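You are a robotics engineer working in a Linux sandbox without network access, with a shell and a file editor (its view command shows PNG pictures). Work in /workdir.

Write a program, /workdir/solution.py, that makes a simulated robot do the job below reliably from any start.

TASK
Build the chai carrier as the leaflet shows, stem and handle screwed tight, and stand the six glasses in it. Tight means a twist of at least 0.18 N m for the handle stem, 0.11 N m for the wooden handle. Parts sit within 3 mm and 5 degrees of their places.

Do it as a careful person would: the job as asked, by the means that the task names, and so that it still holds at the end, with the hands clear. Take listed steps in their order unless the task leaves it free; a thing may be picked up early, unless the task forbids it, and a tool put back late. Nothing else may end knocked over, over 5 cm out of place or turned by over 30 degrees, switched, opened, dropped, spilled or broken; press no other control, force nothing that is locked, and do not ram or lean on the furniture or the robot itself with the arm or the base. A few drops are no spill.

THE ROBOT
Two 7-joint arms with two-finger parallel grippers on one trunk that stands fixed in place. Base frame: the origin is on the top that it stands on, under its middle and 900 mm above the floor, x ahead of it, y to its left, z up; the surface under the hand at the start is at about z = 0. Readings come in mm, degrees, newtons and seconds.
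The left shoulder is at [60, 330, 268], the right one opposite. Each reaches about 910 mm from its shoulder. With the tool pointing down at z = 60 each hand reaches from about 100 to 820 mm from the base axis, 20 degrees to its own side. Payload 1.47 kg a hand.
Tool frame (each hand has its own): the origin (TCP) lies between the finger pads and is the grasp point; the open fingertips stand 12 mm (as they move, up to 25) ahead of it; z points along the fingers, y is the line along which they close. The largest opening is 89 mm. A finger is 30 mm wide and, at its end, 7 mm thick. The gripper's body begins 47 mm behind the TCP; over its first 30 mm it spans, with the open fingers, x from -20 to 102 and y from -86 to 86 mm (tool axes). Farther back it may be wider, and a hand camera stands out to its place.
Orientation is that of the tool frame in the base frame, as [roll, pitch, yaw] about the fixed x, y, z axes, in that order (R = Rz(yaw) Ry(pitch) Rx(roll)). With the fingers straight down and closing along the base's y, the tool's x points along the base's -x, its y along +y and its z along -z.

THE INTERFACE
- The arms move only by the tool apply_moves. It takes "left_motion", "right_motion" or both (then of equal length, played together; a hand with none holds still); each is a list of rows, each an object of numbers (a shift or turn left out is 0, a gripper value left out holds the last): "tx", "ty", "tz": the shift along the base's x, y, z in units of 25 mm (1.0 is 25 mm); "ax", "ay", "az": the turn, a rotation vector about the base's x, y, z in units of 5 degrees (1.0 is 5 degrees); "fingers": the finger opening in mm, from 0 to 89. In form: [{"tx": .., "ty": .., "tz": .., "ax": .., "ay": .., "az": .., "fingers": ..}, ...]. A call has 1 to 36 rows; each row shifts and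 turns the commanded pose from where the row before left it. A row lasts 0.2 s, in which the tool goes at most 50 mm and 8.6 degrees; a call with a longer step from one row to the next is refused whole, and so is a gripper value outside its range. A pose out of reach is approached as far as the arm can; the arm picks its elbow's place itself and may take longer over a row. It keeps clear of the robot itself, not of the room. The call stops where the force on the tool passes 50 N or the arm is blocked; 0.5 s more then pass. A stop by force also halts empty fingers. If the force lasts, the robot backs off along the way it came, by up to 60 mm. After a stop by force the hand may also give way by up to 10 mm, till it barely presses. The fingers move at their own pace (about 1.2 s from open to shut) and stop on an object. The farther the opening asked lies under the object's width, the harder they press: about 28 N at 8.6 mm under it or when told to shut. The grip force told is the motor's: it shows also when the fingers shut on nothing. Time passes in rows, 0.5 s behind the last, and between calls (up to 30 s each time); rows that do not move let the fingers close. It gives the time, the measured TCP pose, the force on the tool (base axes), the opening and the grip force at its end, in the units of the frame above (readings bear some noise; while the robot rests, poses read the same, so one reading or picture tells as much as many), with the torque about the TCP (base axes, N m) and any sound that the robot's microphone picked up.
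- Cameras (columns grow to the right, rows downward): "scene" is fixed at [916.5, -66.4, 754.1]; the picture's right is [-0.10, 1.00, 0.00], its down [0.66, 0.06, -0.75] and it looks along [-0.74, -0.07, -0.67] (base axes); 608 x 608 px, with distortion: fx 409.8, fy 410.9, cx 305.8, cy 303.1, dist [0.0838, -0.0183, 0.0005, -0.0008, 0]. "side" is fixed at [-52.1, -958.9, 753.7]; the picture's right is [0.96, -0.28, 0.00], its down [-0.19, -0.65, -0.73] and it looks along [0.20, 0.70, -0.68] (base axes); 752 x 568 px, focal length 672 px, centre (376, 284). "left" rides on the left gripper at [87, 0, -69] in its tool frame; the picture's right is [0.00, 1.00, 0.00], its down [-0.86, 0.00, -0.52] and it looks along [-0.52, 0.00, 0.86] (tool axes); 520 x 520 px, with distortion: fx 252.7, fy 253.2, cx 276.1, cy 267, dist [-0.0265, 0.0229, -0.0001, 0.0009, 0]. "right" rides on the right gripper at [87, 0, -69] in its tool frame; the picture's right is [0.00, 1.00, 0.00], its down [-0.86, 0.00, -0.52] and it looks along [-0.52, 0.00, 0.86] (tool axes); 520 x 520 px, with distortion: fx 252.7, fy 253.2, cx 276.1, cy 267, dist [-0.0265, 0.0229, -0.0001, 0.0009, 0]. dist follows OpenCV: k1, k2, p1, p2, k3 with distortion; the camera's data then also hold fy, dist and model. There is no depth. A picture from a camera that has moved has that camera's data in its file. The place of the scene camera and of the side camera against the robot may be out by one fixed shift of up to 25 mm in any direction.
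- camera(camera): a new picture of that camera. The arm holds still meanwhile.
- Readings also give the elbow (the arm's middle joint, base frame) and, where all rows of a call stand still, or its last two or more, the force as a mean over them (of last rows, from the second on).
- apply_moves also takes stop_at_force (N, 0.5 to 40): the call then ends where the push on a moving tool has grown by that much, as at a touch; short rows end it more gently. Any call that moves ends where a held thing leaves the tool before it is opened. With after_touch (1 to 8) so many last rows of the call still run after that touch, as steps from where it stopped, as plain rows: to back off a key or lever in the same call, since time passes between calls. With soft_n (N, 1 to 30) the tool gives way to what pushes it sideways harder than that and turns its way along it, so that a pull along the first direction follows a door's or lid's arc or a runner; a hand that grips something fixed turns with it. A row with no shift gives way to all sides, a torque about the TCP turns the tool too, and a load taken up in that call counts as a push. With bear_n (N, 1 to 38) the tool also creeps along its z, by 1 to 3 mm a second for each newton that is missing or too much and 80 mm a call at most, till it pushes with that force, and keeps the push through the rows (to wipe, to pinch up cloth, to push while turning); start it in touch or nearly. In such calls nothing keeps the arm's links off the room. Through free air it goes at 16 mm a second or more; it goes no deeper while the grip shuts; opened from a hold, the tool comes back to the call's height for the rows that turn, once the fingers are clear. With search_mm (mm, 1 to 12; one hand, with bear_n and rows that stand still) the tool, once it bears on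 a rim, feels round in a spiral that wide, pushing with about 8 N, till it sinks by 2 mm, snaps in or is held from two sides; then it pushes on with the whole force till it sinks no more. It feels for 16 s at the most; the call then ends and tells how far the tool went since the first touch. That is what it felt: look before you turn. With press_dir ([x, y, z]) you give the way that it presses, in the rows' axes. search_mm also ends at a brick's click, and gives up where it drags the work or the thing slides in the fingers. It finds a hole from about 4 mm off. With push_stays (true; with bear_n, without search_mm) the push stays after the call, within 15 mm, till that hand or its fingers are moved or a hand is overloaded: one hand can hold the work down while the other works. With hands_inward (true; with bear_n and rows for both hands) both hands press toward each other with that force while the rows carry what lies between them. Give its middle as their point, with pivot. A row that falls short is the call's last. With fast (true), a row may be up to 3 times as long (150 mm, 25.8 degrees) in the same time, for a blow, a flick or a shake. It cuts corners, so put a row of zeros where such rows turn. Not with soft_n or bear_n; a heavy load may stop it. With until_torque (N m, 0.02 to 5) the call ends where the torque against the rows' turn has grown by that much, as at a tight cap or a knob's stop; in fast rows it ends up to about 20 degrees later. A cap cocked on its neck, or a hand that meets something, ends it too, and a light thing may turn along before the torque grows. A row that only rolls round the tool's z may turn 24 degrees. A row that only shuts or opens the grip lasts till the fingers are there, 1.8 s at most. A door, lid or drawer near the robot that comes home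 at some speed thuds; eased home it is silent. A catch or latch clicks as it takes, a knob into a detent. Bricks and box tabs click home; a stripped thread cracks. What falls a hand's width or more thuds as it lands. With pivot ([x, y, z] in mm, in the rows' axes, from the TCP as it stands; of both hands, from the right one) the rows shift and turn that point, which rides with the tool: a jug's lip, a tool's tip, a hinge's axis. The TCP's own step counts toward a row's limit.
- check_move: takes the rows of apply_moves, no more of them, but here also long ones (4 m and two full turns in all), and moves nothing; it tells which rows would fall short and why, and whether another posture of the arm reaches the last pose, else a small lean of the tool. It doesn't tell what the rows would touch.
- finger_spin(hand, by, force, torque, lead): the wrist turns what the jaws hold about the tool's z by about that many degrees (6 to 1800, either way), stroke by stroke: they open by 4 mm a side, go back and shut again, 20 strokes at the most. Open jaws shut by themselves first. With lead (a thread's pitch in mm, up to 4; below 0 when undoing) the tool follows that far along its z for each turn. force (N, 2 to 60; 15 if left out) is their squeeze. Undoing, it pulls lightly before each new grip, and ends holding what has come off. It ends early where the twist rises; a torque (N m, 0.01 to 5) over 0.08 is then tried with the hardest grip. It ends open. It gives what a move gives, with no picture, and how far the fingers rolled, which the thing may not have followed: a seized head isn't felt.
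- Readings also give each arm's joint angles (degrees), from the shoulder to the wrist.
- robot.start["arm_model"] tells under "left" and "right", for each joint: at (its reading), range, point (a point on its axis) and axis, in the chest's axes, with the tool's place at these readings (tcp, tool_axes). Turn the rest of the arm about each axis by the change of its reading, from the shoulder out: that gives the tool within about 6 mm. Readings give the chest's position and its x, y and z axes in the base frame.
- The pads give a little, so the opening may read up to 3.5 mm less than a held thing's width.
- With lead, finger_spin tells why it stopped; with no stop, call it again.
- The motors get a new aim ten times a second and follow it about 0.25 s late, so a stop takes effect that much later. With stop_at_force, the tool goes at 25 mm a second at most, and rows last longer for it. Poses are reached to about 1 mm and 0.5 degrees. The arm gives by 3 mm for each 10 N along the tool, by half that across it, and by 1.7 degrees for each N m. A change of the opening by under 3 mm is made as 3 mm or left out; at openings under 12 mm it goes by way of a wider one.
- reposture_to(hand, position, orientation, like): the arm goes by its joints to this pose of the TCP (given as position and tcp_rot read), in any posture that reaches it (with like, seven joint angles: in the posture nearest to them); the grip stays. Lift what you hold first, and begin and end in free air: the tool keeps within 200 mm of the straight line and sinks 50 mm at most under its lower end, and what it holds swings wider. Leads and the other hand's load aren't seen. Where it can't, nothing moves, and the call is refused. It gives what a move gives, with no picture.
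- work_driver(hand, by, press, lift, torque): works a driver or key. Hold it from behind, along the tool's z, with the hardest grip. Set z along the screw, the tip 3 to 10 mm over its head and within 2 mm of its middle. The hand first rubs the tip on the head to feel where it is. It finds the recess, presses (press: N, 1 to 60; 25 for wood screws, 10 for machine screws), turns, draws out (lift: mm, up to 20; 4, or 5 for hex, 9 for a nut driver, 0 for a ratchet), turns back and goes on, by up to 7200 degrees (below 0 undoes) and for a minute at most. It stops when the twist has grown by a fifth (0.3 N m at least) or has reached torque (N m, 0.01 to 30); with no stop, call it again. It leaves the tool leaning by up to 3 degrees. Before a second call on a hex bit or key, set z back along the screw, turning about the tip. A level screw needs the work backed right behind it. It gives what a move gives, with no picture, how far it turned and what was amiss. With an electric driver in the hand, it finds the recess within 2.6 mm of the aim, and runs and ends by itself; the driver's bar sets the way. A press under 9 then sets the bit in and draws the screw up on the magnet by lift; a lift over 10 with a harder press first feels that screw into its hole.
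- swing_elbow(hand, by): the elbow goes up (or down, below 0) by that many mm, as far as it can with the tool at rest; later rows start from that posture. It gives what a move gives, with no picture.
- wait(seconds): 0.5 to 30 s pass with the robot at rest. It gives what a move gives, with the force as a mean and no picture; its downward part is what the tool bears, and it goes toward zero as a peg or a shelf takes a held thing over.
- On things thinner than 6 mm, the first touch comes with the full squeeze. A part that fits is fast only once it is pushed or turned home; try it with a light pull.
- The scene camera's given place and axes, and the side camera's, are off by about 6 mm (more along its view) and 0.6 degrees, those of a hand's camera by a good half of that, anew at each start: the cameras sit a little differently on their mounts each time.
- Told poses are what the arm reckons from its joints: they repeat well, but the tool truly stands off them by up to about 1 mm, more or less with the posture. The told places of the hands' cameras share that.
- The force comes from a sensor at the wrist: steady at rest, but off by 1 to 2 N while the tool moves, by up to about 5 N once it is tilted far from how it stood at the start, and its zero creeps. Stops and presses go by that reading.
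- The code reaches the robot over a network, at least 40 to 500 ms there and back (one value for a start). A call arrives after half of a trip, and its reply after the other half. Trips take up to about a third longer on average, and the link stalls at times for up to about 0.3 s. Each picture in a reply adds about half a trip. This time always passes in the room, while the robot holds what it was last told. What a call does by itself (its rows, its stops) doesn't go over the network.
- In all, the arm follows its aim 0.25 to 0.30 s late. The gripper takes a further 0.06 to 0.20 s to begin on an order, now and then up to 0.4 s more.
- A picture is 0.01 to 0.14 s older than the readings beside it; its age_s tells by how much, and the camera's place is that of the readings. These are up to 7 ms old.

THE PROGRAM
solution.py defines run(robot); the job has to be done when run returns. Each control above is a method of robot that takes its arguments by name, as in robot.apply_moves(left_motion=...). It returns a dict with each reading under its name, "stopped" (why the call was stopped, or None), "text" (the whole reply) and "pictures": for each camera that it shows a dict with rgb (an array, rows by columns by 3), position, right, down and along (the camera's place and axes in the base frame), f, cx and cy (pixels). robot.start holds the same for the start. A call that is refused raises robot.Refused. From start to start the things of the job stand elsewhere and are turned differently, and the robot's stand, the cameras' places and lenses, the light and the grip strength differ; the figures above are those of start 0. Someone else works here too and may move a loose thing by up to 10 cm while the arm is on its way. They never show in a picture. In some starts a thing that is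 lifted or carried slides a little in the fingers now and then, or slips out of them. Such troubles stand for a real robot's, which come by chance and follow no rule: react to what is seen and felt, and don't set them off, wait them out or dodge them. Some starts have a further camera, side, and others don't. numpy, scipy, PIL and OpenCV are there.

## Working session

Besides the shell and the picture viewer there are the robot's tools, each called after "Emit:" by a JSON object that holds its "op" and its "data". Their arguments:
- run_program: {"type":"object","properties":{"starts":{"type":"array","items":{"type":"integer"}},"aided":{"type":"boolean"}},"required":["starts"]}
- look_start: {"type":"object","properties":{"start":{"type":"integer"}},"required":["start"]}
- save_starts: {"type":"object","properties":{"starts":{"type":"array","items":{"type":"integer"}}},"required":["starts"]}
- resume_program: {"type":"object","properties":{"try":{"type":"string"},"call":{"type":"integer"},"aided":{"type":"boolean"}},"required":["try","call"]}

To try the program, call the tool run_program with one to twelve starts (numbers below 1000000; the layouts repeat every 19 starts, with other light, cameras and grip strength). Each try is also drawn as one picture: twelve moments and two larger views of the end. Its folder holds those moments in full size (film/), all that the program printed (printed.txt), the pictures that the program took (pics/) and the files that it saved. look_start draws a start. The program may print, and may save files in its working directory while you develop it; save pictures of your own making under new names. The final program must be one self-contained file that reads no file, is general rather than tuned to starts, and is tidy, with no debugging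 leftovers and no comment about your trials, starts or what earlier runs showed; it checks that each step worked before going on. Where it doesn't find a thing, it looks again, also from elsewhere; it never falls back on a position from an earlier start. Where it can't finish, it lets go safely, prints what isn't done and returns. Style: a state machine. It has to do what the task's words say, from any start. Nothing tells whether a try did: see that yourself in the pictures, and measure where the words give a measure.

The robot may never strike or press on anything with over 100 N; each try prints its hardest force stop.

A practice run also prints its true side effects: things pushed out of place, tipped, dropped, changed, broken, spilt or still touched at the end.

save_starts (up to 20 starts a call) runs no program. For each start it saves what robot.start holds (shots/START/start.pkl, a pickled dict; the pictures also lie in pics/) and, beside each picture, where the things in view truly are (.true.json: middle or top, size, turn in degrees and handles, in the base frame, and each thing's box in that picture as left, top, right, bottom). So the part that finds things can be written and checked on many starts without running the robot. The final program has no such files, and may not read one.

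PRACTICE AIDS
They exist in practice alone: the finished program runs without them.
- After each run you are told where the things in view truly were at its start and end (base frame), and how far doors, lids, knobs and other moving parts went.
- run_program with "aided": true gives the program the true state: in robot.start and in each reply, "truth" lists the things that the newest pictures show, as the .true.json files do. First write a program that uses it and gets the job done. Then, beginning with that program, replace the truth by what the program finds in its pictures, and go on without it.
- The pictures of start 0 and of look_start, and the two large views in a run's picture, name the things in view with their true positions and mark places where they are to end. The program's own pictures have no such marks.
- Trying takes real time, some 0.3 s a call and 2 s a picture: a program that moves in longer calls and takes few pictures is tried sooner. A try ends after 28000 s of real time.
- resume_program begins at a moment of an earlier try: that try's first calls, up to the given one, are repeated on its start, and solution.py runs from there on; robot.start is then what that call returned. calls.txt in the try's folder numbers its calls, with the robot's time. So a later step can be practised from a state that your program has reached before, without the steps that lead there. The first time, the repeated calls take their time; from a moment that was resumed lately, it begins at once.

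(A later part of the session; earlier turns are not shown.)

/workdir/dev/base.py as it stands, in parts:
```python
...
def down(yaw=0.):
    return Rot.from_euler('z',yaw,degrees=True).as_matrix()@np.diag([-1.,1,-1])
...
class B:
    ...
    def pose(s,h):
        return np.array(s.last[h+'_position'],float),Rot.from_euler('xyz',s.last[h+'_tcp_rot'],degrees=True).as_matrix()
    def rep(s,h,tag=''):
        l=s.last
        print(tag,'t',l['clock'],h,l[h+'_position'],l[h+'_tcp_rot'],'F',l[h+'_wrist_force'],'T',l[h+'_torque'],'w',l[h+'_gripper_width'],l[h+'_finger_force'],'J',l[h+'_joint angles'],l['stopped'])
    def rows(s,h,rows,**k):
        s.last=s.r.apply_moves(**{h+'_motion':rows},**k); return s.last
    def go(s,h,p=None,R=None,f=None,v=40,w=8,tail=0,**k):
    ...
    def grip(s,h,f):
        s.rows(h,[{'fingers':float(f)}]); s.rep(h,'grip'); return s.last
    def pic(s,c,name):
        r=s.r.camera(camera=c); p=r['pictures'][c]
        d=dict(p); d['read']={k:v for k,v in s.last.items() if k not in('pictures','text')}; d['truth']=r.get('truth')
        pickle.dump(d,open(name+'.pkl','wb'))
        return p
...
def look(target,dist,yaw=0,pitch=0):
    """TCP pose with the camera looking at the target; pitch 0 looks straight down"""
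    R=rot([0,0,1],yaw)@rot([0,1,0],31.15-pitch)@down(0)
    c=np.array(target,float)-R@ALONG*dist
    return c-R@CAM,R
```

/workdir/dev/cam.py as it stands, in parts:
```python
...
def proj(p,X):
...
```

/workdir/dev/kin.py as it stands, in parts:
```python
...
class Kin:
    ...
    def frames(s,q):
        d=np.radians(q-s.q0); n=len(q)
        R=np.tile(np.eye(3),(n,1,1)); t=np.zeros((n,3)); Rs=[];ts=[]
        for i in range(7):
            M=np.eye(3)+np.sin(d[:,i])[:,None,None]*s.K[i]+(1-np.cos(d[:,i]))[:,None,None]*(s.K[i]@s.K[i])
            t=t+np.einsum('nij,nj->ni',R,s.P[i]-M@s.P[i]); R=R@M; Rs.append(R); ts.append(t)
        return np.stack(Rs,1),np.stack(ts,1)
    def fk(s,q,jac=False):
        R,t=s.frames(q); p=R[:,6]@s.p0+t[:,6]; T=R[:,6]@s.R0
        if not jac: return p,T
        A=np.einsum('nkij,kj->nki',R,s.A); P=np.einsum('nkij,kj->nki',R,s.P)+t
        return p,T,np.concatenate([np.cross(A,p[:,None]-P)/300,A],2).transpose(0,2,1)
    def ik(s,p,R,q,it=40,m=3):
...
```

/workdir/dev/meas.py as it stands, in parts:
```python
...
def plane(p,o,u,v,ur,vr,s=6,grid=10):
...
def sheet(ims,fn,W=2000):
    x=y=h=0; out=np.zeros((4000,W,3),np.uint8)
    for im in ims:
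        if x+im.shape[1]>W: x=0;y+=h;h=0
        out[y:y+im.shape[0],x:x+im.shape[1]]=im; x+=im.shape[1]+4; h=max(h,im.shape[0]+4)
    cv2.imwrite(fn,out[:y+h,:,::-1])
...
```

View /tmp/parts.png

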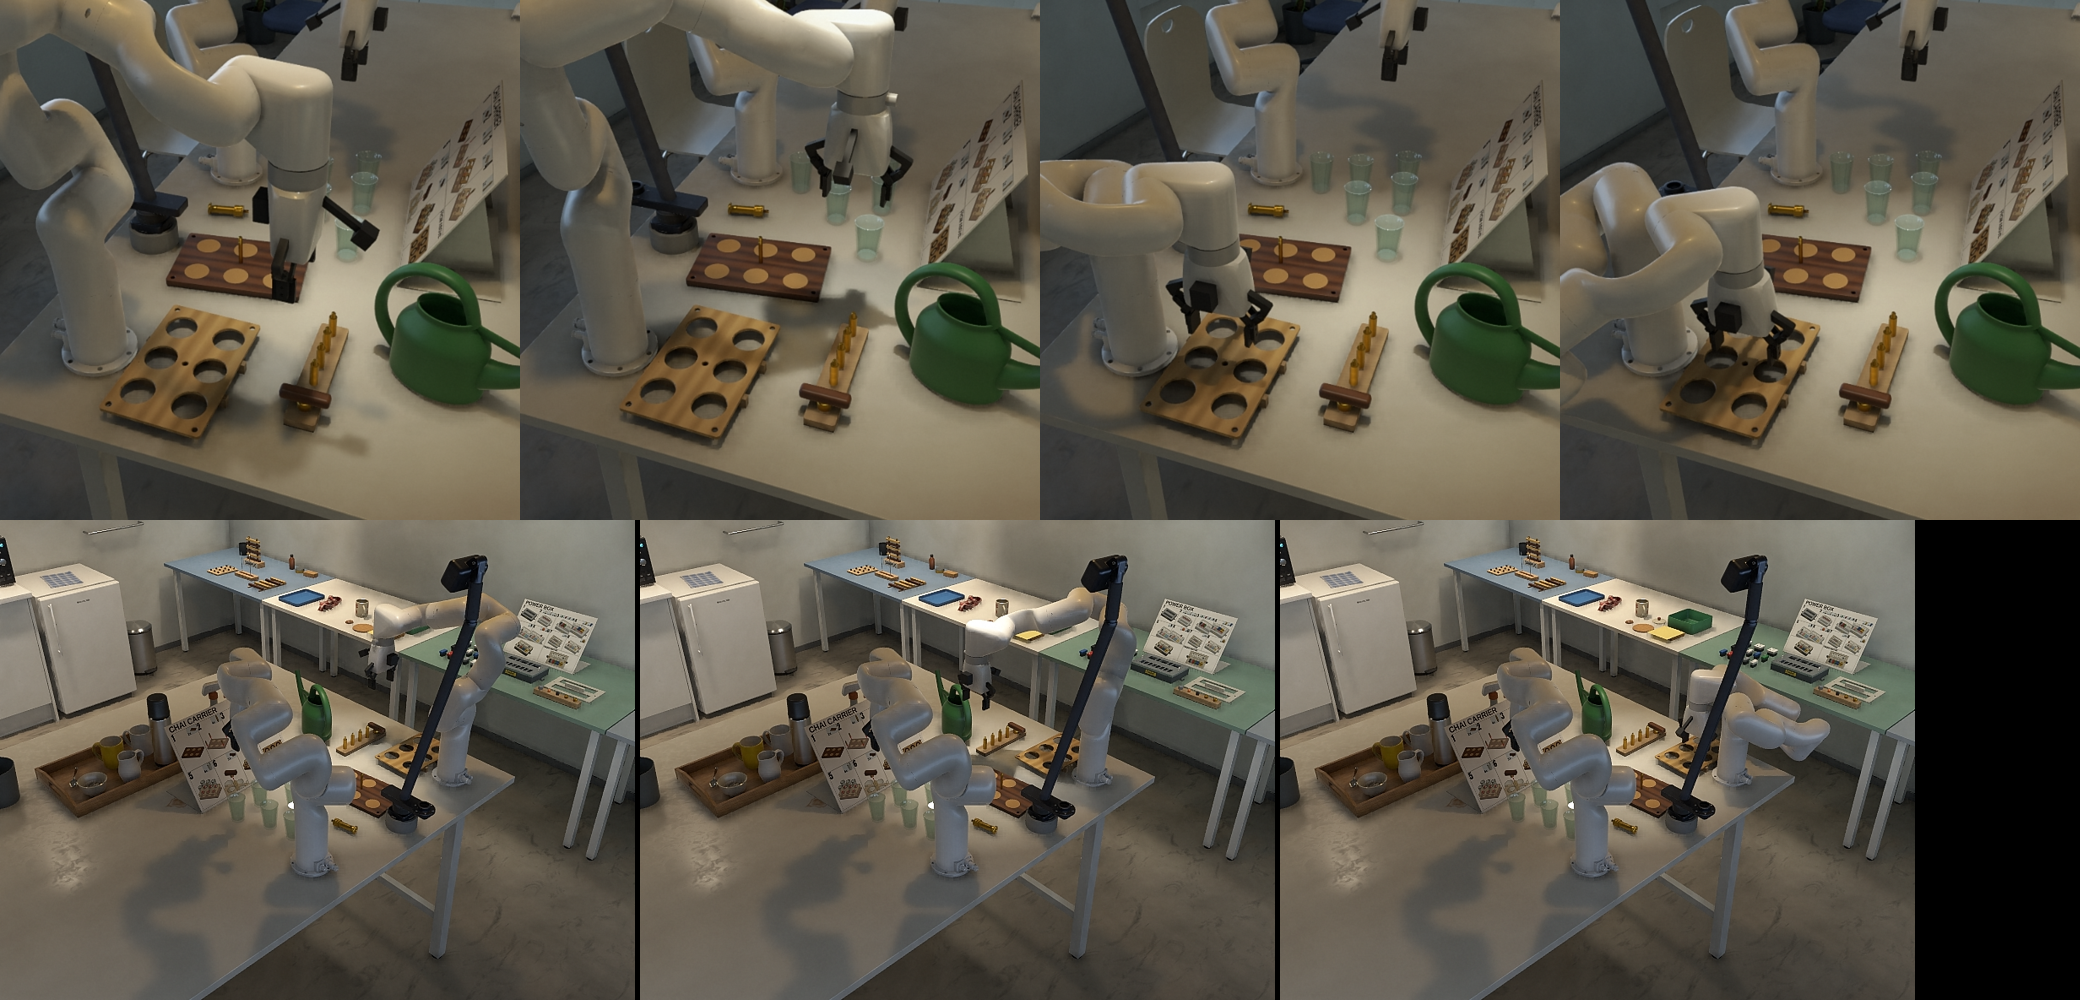

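```bash
cd /workdir; cat > dev/body.py <<'E'
import sys; sys.path.insert(0,'/workdir/dev')
from kin import *; from cam import *
def unit(v): return v/np.linalg.norm(v)
def balls(k,w=89):
    S,E,W=k.P[1],k.P[3],k.P[5]; A=k.A
    up=np.array([0,0,1.]); u3=A[2]*np.sign(A[2]@(E-S)); u5=A[4]*np.sign(A[4]@(W-E)); X,Y,Z=k.R0.T; T=k.p0
    B=[]
    def add(l,a,b,r,n):
        for t in np.linspace(0,1,n): B.append((l,a+(b-a)*t,r))
    add(0,S-240*up,S-110*up,48,4)
    add(0,S-55*up-12*A[1],S-10*A[1],52,2)
    add(1,S+62*A[1],S+62*A[1]+70*u3,48,2)
    add(1,S+25*A[1]+120*u3,S+170*u3,48,2)
    add(2,S+225*u3,E+10*A[3],48,2)
    add(3,E-62*A[3],E-62*A[3],44,1)
    add(3,W-285*u5-40*A[3],W-235*u5,44,2)
    add(3,W-190*u5,W-190*u5,42,1)
    add(4,W-140*u5,W-90*u5+35*A[5],40,2)
    add(4,W-45*u5+50*A[5],W+50*A[5],38,2)
    add(5,W,T-247*Z,44,3)
    add(5,T-205*Z,T-165*Z,42,2)
    for y in(-15,15): add(6,T-125*Z+y*Y,T-70*Z+y*Y*1.5,30,3)
    add(6,T+45*X-100*Z,T+65*X-85*Z,12,2)
    add(6,T+90*X-72*Z,T+90*X-72*Z,20,1)
    add(6,T-42*X-110*Z,T-42*X-90*Z,20,2)
    for sg in(-1,1):
        add(6,T+sg*(w/2+6)*Y+2*Z,T+sg*(w/2+10)*Y-20*Z,10,2)
        add(6,T+sg*(w/2+26)*Y-45*Z,T+sg*(w/2+26)*Y-45*Z,16,1)
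    return np.array([b[0] for b in B]),np.array([b[1] for b in B]),np.array([b[2] for b in B])
def draw(p,st,read,sc=1.7):
    im=cv2.resize((255*(p['rgb']/255.)**.6).astype(np.uint8),None,fx=sc,fy=sc,interpolation=cv2.INTER_CUBIC)
    cols=[(255,0,0),(0,255,0),(0,100,255),(255,255,0),(255,0,255),(0,255,255),(255,128,0)]
    for h in('left','right'):
        k=Kin(st['arm_model'][h],np.array(st['chest position']))
        l,c,r=balls(k); R,t=k.frames(np.array([read[h+'_joint angles']]))
        c=np.einsum('kij,kj->ki',R[0,l],c)+t[0,l]
        for li,ci,ri in zip(l,c,r):
            d=(ci-p['position'])@p['along']
            if d<100: continue
            u=proj(p,ci)*sc
            if abs(u).max()<3000: cv2.circle(im,tuple(int(x) for x in u),int(ri*p['f']/d*sc),cols[li],1)
    for ci,ri in [((0,0,20),45),((-10,0,70),45),((-25,0,150),22),((-45,0,300),22),((-65,0,450),22),((-85,0,600),22)]:
        ci=np.array(ci); d=(ci-p['position'])@p['along']; u=proj(p,ci)*sc
        if d>100 and abs(u).max()<3000: cv2.circle(im,tuple(int(x) for x in u),int(ri*p['f']/d*sc),(255,255,255),1)
    return im
if __name__=='__main__':
    from meas import sheet
    st=lambda s:pickle.load(open(f'shots/{s}/start.pkl','rb'))
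    ims=[]
    for n in['s180_400','low']:
        p=pickle.load(open(f'runs/004_start1/{n}.pkl','rb')); ims.append(draw(p,st(1),p['read'],1.6))
    for s in(0,10): ims.append(draw(st(s)['pictures']['scene'],st(s),st(s),1.6))
    sheet(ims,'/tmp/m.png')
E
python3 dev/body.py
```

```text
(no output)
```

View /tmp/m.png

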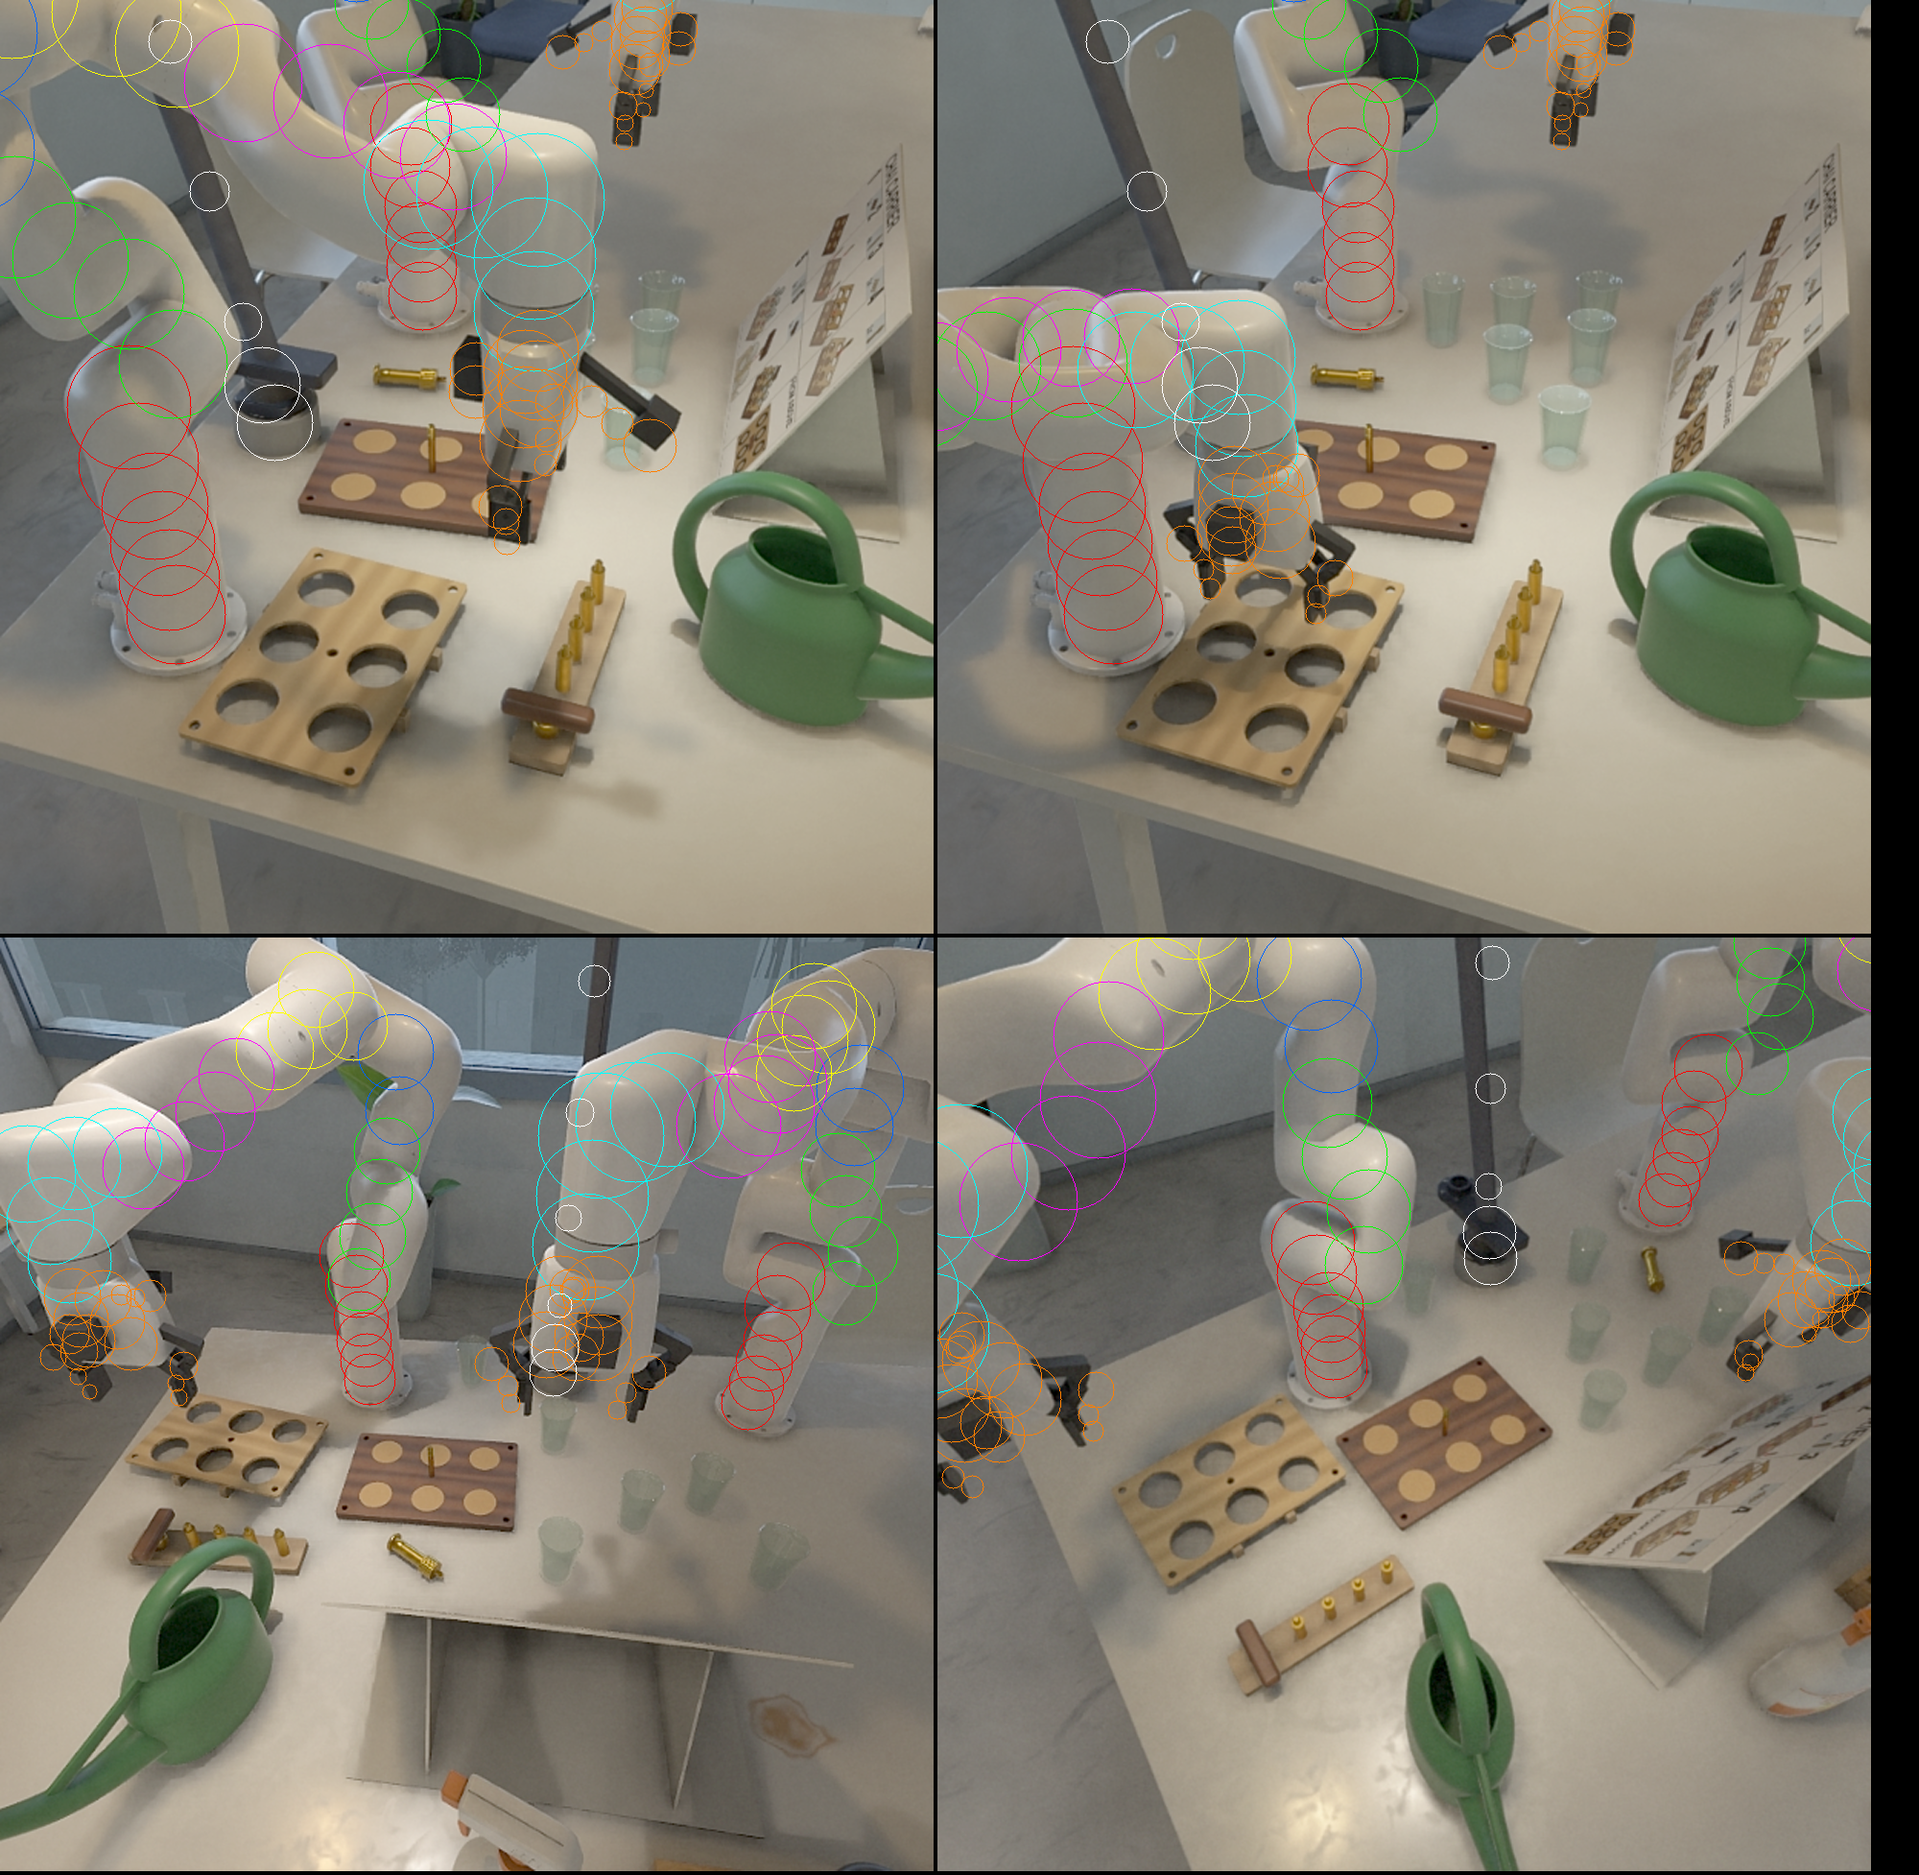

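```bash
cd /workdir; cat >> dev/kin.py <<'E'
def rp(b,h,p,R,like):
    try:
        r=b.r.reposture_to(hand=h,position=[float(x) for x in p],orientation=[float(x) for x in Rot.from_matrix(R).as_euler('xyz',degrees=True)],like=[float(x) for x in like])
        b.last=r; b.rep(h,'rp'); return r
    except b.r.Refused as e: print('refused',h,e)
def jq(b,k,h,q):
    p,R=k.fk(np.array([q],float)); return rp(b,h,p[0],R[0],q)
def jp(b,k,h,p,R):
    rng=np.random.default_rng(0); S=k.P[0]
    sg=1 if h=='right' else -1
    q=np.array([sg*np.degrees(np.arctan2(p[1]-S[1],p[0]-S[0])),0,0,110,0,60,0])+rng.normal(size=(60,7))*[30,20,30,20,40,20,100]
    q,e=k.ik(np.array(p,float),R,q,m=12)
    c=e*100+abs(q[:,2])+.5*abs(q[:,4])+.1*abs(q[:,6])+.2*abs(q[:,0])
    for i in np.argsort(c)[:4]:
        if e[i]<1 and rp(b,h,p,R,q[i]): return True
    print('FAILED jp',p)
E
cat > dev/e4.py <<'E'
def run(robot):
    b=B(robot)
    K={h:Kin(robot.start['arm_model'][h],np.array(robot.start['chest position'])) for h in('left','right')}
    p,R=look([330,-150,260],380,-90,90); jp(b,K['left'],'left',p,R)
    jp(b,K['right'],'right',[330,-150,190],down(180)); b.pic('left','g_side')
    b.grip('right',14); b.pic('left','g_side14')
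    b.go('right',None,down(90)); b.pic('left','g_front14')
    b.grip('right',60); b.pic('left','g_front60')
    b.grip('right',89); b.pic('left','g_front89')
    b.go('right',[330,-330,400])
    jq(b,K['right'],'right',[0,-5,0,20,0,60,0])
    p,R=look([80,-330,560],560,-110,90); jp(b,K['left'],'left',p,R); b.pic('left','a0')
    jq(b,K['right'],'right',[70,-5,0,20,0,60,0]); b.pic('left','a1')
    p,R=look([0,0,150],380,180,80); jp(b,K['left'],'left',p+[0,0,60],R); b.pic('left','pole0')
    p,R=look([0,0,150],330,-100,70); jp(b,K['right'],'right',*look([0,0,150],380,110,70)); b.pic('right','pole1')
E
cat dev/base.py dev/kin.py dev/e4.py > solution.py
```

```text
(no output)
```

Emit:
{"op": "run_program", "data": {"starts": [3], "aided": true}}

```text
start 3: the program ran to its end; ended at 29 s after 24 calls; force stops 0; side effects: none; picture: runs/005_start3/film.png
truly, at the start (base frame, mm): carrier base middle [274.0, 0.0, 39.0], turned -90.0 degrees; glass rack middle [257.0, -343.0, 23.0], turned -103.0 degrees; brass pillar middle [429.0, -180.0, 36.0], turned 90.0 degrees; brass pillar middle [429.0, -220.0, 36.0], turned 90.0 degrees; brass pillar middle [429.0, -260.0, 36.0], turned 90.0 degrees; brass pillar middle [429.0, -300.0, 36.0], turned 90.0 degrees; chai glass middle [109.0, 136.0, 43.0], turned 46.0 degrees; chai glass middle [359.0, 395.0, 43.0], turned 49.0 degrees; chai glass middle [93.0, 28.0, 43.0], turned 76.0 degrees; chai glass middle [375.0, 275.0, 43.0], turned 59.0 degrees; chai glass middle [413.0, 126.0, 43.0], turned -18.0 degrees; chai glass middle [231.0, 224.0, 43.0], turned 129.0 degrees; handle stem middle [115.0, -67.0, 13.0], turned -134.0 degrees; wooden handle middle [429.0, -352.0, 32.0], turned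 0.0 degrees; leaflet middle [596.0, 152.0, 133.0], turned -85.0 degrees; parts board middle [429.0, -270.0, 12.0], turned -90.0 degrees
truly, at the end (base frame, mm): carrier base middle [274.0, 0.0, 39.0], turned -90.0 degrees; glass rack middle [257.0, -343.0, 23.0], turned -103.0 degrees; brass pillar middle [429.0, -180.0, 36.0], turned 90.0 degrees; brass pillar middle [429.0, -220.0, 36.0], turned 90.0 degrees; brass pillar middle [429.0, -260.0, 36.0], turned 90.0 degrees; brass pillar middle [429.0, -300.0, 36.0], turned 90.0 degrees; chai glass middle [109.0, 136.0, 43.0], turned 46.0 degrees; chai glass middle [359.0, 395.0, 43.0], turned 49.0 degrees; chai glass middle [93.0, 28.0, 43.0], turned 76.0 degrees; chai glass middle [375.0, 275.0, 43.0], turned 59.0 degrees; chai glass middle [413.0, 126.0, 43.0], turned -18.0 degrees; chai glass middle [231.0, 224.0, 43.0], turned 129.0 degrees; handle stem middle [115.0, -67.0, 13.0], turned -134.0 degrees; wooden handle middle [429.0, -352.0, 32.0], turned 0.0 degrees; leaflet middle [596.0, 152.0, 133.0], turned -85.0 degrees; parts board middle [429.0, -270.0, 12.0], turned -90.0 degrees
truly, parts that move: spray bottle trigger turns from 0 (shut) to 20 (open) degrees: -0 at the start, -0 to -0 on the way, -0 at the end
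rp t 5.0 left [329.8, 125.9, 298.6] [179.6, 58.7, 89.8] F [-1.1, 0.1, 0.2] T [0.01, -0.09, 0.15] w 88.8 0.1 J [0.8, -39.0, 1.1, 154.6, 62.5, 75.9, 68.2] None
rp t 9.2 right [329.7, -150.3, 190.0] [-179.9, 0.2, 0.0] F [0.1, 0.1, 0.1] T [-0.02, 0.02, 0.0] w 88.8 0.1 J [32.7, -26.3, 0.8, 148.5, 0.6, 57.9, 33.1] None
grip t 11.1 right [329.9, -150.3, 190.0] [-179.9, 0.2, 0.0] F [-0.1, 0.1, 0.3] T [-0.02, -0.01, 0.0] w 13.7 0.0 J [32.7, -26.2, 0.8, 148.5, 0.7, 57.8, 33.0] None
go t 14.2 right [330.1, -150.1, 190.0] [179.9, -0.1, -90.2] F [0.2, 0.1, 0.0] T [-0.02, 0.03, -0.01] w 13.7 0.0 J [14.8, -27.4, 17.7, 148.2, 9.4, 58.6, 115.8] None
grip t 15.9 right [330.2, -150.3, 190.0] [179.9, -0.1, -90.1] F [0.3, -0.1, 0.0] T [0.01, 0.05, 0.0] w 59.5 0.1 J [14.8, -27.4, 17.7, 148.2, 9.4, 58.5, 115.7] None
grip t 17.5 right [330.2, -150.3, 190.0] [179.9, -0.1, -90.1] F [0.2, 0.1, -0.1] T [-0.02, 0.03, 0.0] w 88.8 0.1 J [14.8, -27.4, 17.7, 148.2, 9.4, 58.5, 115.7] None
go t 19.6 right [330.0, -330.1, 400.2] [180.0, 0.1, -90.1] F [0.5, -0.5, -0.3] T [0.06, 0.08, -0.01] w 88.8 0.0 J [6.8, -37.9, -4.1, 121.3, -2.5, 96.5, 93.4] None
rp t 22.4 right [318.9, -330.1, 1053.1] [0.4, -75.0, 179.8] F [0.2, 0.1, -0.4] T [0.02, -0.09, -0.03] w 88.8 0.1 J [-4.3, -6.6, 1.6, 22.8, 3.2, 58.8, -0.8] None
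rp t 24.2 left [235.9, 98.4, 599.4] [179.8, 58.7, 70.0] F [-1.3, 0.5, 0.2] T [-0.02, -0.11, 0.19] w 88.8 0.1 J [0.4, -34.6, 0.3, 106.4, 63.5, 115.3, 96.6] None
rp t 26.5 right [148.1, -86.9, 1053.3] [-0.6, -74.8, -109.3] F [0.2, -0.4, -0.3] T [0.02, -0.02, 0.04] w 88.8 0.0 J [22.6, -6.6, 20.0, 20.8, 29.9, 60.8, -5.3] None
rp t 28.5 left [265.5, 0.0, 295.9] [179.9, 48.9, -0.1] F [-0.9, 1.3, 0.3] T [-0.12, -0.13, 0.15] w 88.8 0.0 J [37.2, 10.1, 1.7, 99.9, 29.8, 109.0, 38.6] None
refused right it found no way there; nothing moved
refused right it found no way there; nothing moved
refused right it found no way there; nothing moved
refused right it found no way there; nothing moved
FAILED jp [  84.17 -231.24  280.72]
```

```bash
cd /workdir; cat > dev/meas2.py <<'E'
import sys; sys.path.insert(0,'dev')
from meas import *
L=lambda n:pickle.load(open(f'runs/005_start3/{n}.pkl','rb'))
T=np.array([330,-150.2,190])
ims=[plane(L(n),T,[1,0,0],[0,0,1],(-110,125),(-40,310),2.1,20) for n in['g_side','g_front14','g_front60','g_front89']]
ims.append(plane(L('a0'),[60,-330,268],[1,0,0],[0,0,1],(-150,330),(-270,850),1.,50))
ims.append(plane(L('a1'),[60,-330,268],[1,0,0],[0,0,1],(-200,200),(-270,850),1.,50))
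ims.append(plane(L('pole0'),[0,0,0],[0,1,0],[0,0,1],(-150,150),(-20,400),2,20))
sheet(ims,'/tmp/m.png')
E
python3 dev/meas2.py
```

```text
(no output)
```

View /tmp/m.png

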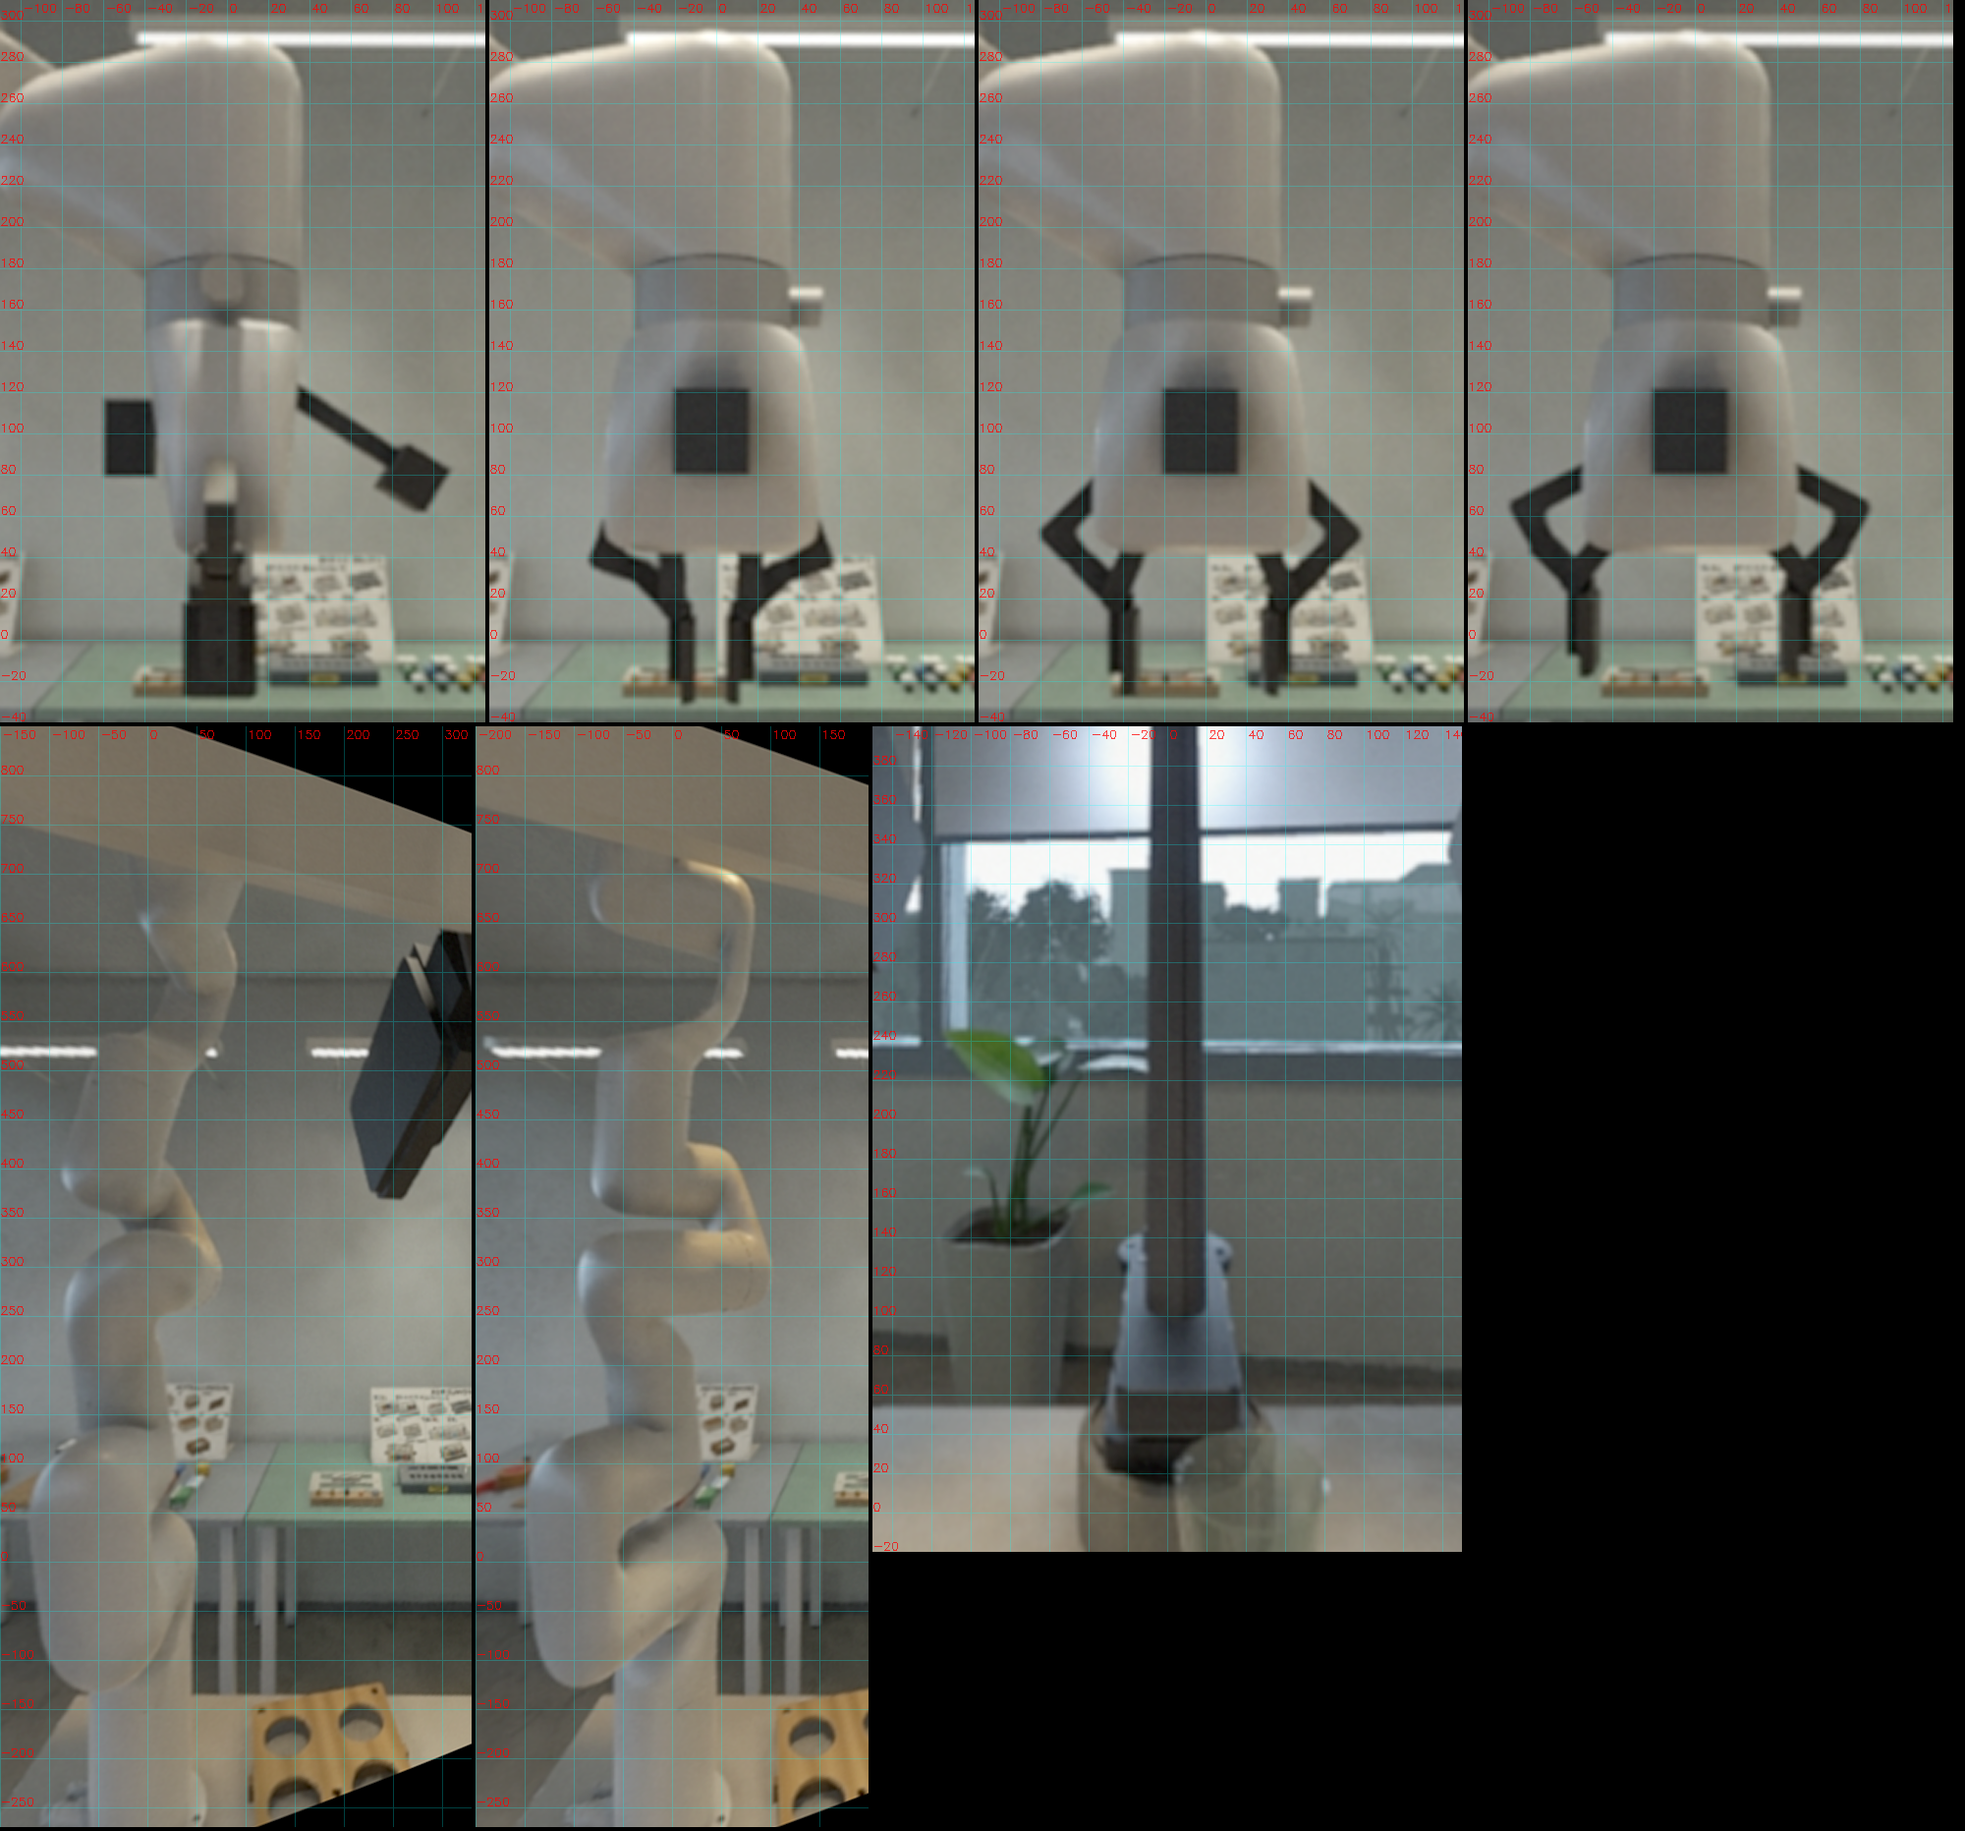

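```bash
cd /workdir
cat >> dev/base.py <<'E'
def dirv(a): return np.array([np.cos(np.radians(a)),np.sin(np.radians(a)),0])
def T(b,name): return [t for t in b.last.get('truth',[]) if t['name']==name]
def fine(b,h,p,R,n=3):
    for i in range(n):
        b.go(h,p,R,tail=2)
        if np.linalg.norm(b.pose(h)[0]-p)<.2: break
def show(b,name,cam='scene'):
    r=b.r.camera(camera=cam); print('   TRUTH',[(t['centre'],t['yaw'],t['tilt']) for t in r['truth'] if t['name']==name]); return r
def txt(r): print('   >>',' | '.join(l for l in r['text'].split('\n') if not l.startswith(('left_','right_','chest','clock'))))
E
cat > dev/e5.py <<'E'
def run(robot):
    b=B(robot); h='right'
    K={h:Kin(robot.start['arm_model'][h],np.array(robot.start['chest position'])) for h in('left','right')}; k=K[h]
    b.go('left',[330,330,300],down(0))
    o=np.array([-1.2,-.5,0]); up=np.array([0,0,1.])
    c=np.array([274,0,0])+o
    jp(b,k,h,c+160*up,down(0)); b.grip(h,30); fine(b,h,c+120*up,down(0))
    b.go(h,c+72*up,v=15,stop_at_force=8); b.grip(h,0); b.go(h,c+80*up,v=4,tail=3)
    txt(robot.wait(seconds=.5)); 
    c=np.array([290,-60,0])+o
    b.go(h,c+80*up,v=15,tail=3); b.pic(h,'basehold'); b.go(h,c+70*up,v=2,stop_at_force=6); txt(b.last); b.grip(h,30); b.go(h,c+160*up)
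    t=[t for t in show(b,'carrier base')['truth'] if t['name']=='carrier base'][0]
    c=np.array(t['centre'])*[1,1,0]+o; u=dirv(t['yaw']); v=dirv(t['yaw']+90)
    for n,(i,j,err) in enumerate([(1,1,[0,0,0]),(1,-1,[1,0,0]),(-1,1,[0,2,0]),(-1,-1,[3,0,0])]):
        p=np.array([429,-180-40*n,0])+o
        R=down(0) if n<2 else down(0)
        jp(b,k,h,p+160*up,R); b.grip(h,28); fine(b,h,p+100*up,R); b.go(h,p+56*up,v=15,stop_at_force=8); b.grip(h,0)
        b.go(h,p+80*up,v=8,tail=2); b.go(h,p+140*up,tail=3); b.pic(h,f'pilhold{n}')
        q=c+118*i*u+72*j*v+err
        jp(b,k,h,q+140*up,R); fine(b,h,q+72*up,R); b.pic(h,f'pilover{n}')
        b.go(h,q+54*up,v=1.5,stop_at_force=6); txt(b.last)
        if b.pose(h)[0][2]>58:
            b.rows(h,[{}]*3,bear_n=10,search_mm=4); b.rep(h,'search'); txt(b.last)
        b.grip(h,28); b.go(h,q+140*up); show(b,'brass pillar')
    t=[t for t in show(b,'carrier base')['truth'] if t['name']=='carrier base'][0]
    c=np.array(t['centre'])*[1,1,0]+o; yaw=t['yaw']
    p=np.array([257,-343,0])+o; R=down(-103)
    b.go(h,[350,-200,200]); jp(b,k,h,p+130*up,R); b.grip(h,62); fine(b,h,p+70*up,R); b.pic(h,'rackover'); b.go(h,p+36*up,v=10,stop_at_force=8); b.grip(h,20)
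    b.go(h,p+50*up,v=4,tail=3); b.pic(h,'rackhold'); b.go(h,p+130*up,v=20,tail=3)
    b.go(h,[330,-200,130],v=25); R=down(yaw); b.go(h,c+130*up,R,v=25); fine(b,h,c+100*up,R); b.pic(h,'rackabove')
    b.go(h,c+70*up,v=1.5,stop_at_force=8); txt(b.last); b.pic(h,'rackon'); b.grip(h,60); b.go(h,c+160*up); show(b,'glass rack'); b.pic(h,'rackdone')
E
cat dev/base.py dev/kin.py dev/e5.py > solution.py
```

```text
(no output)
```

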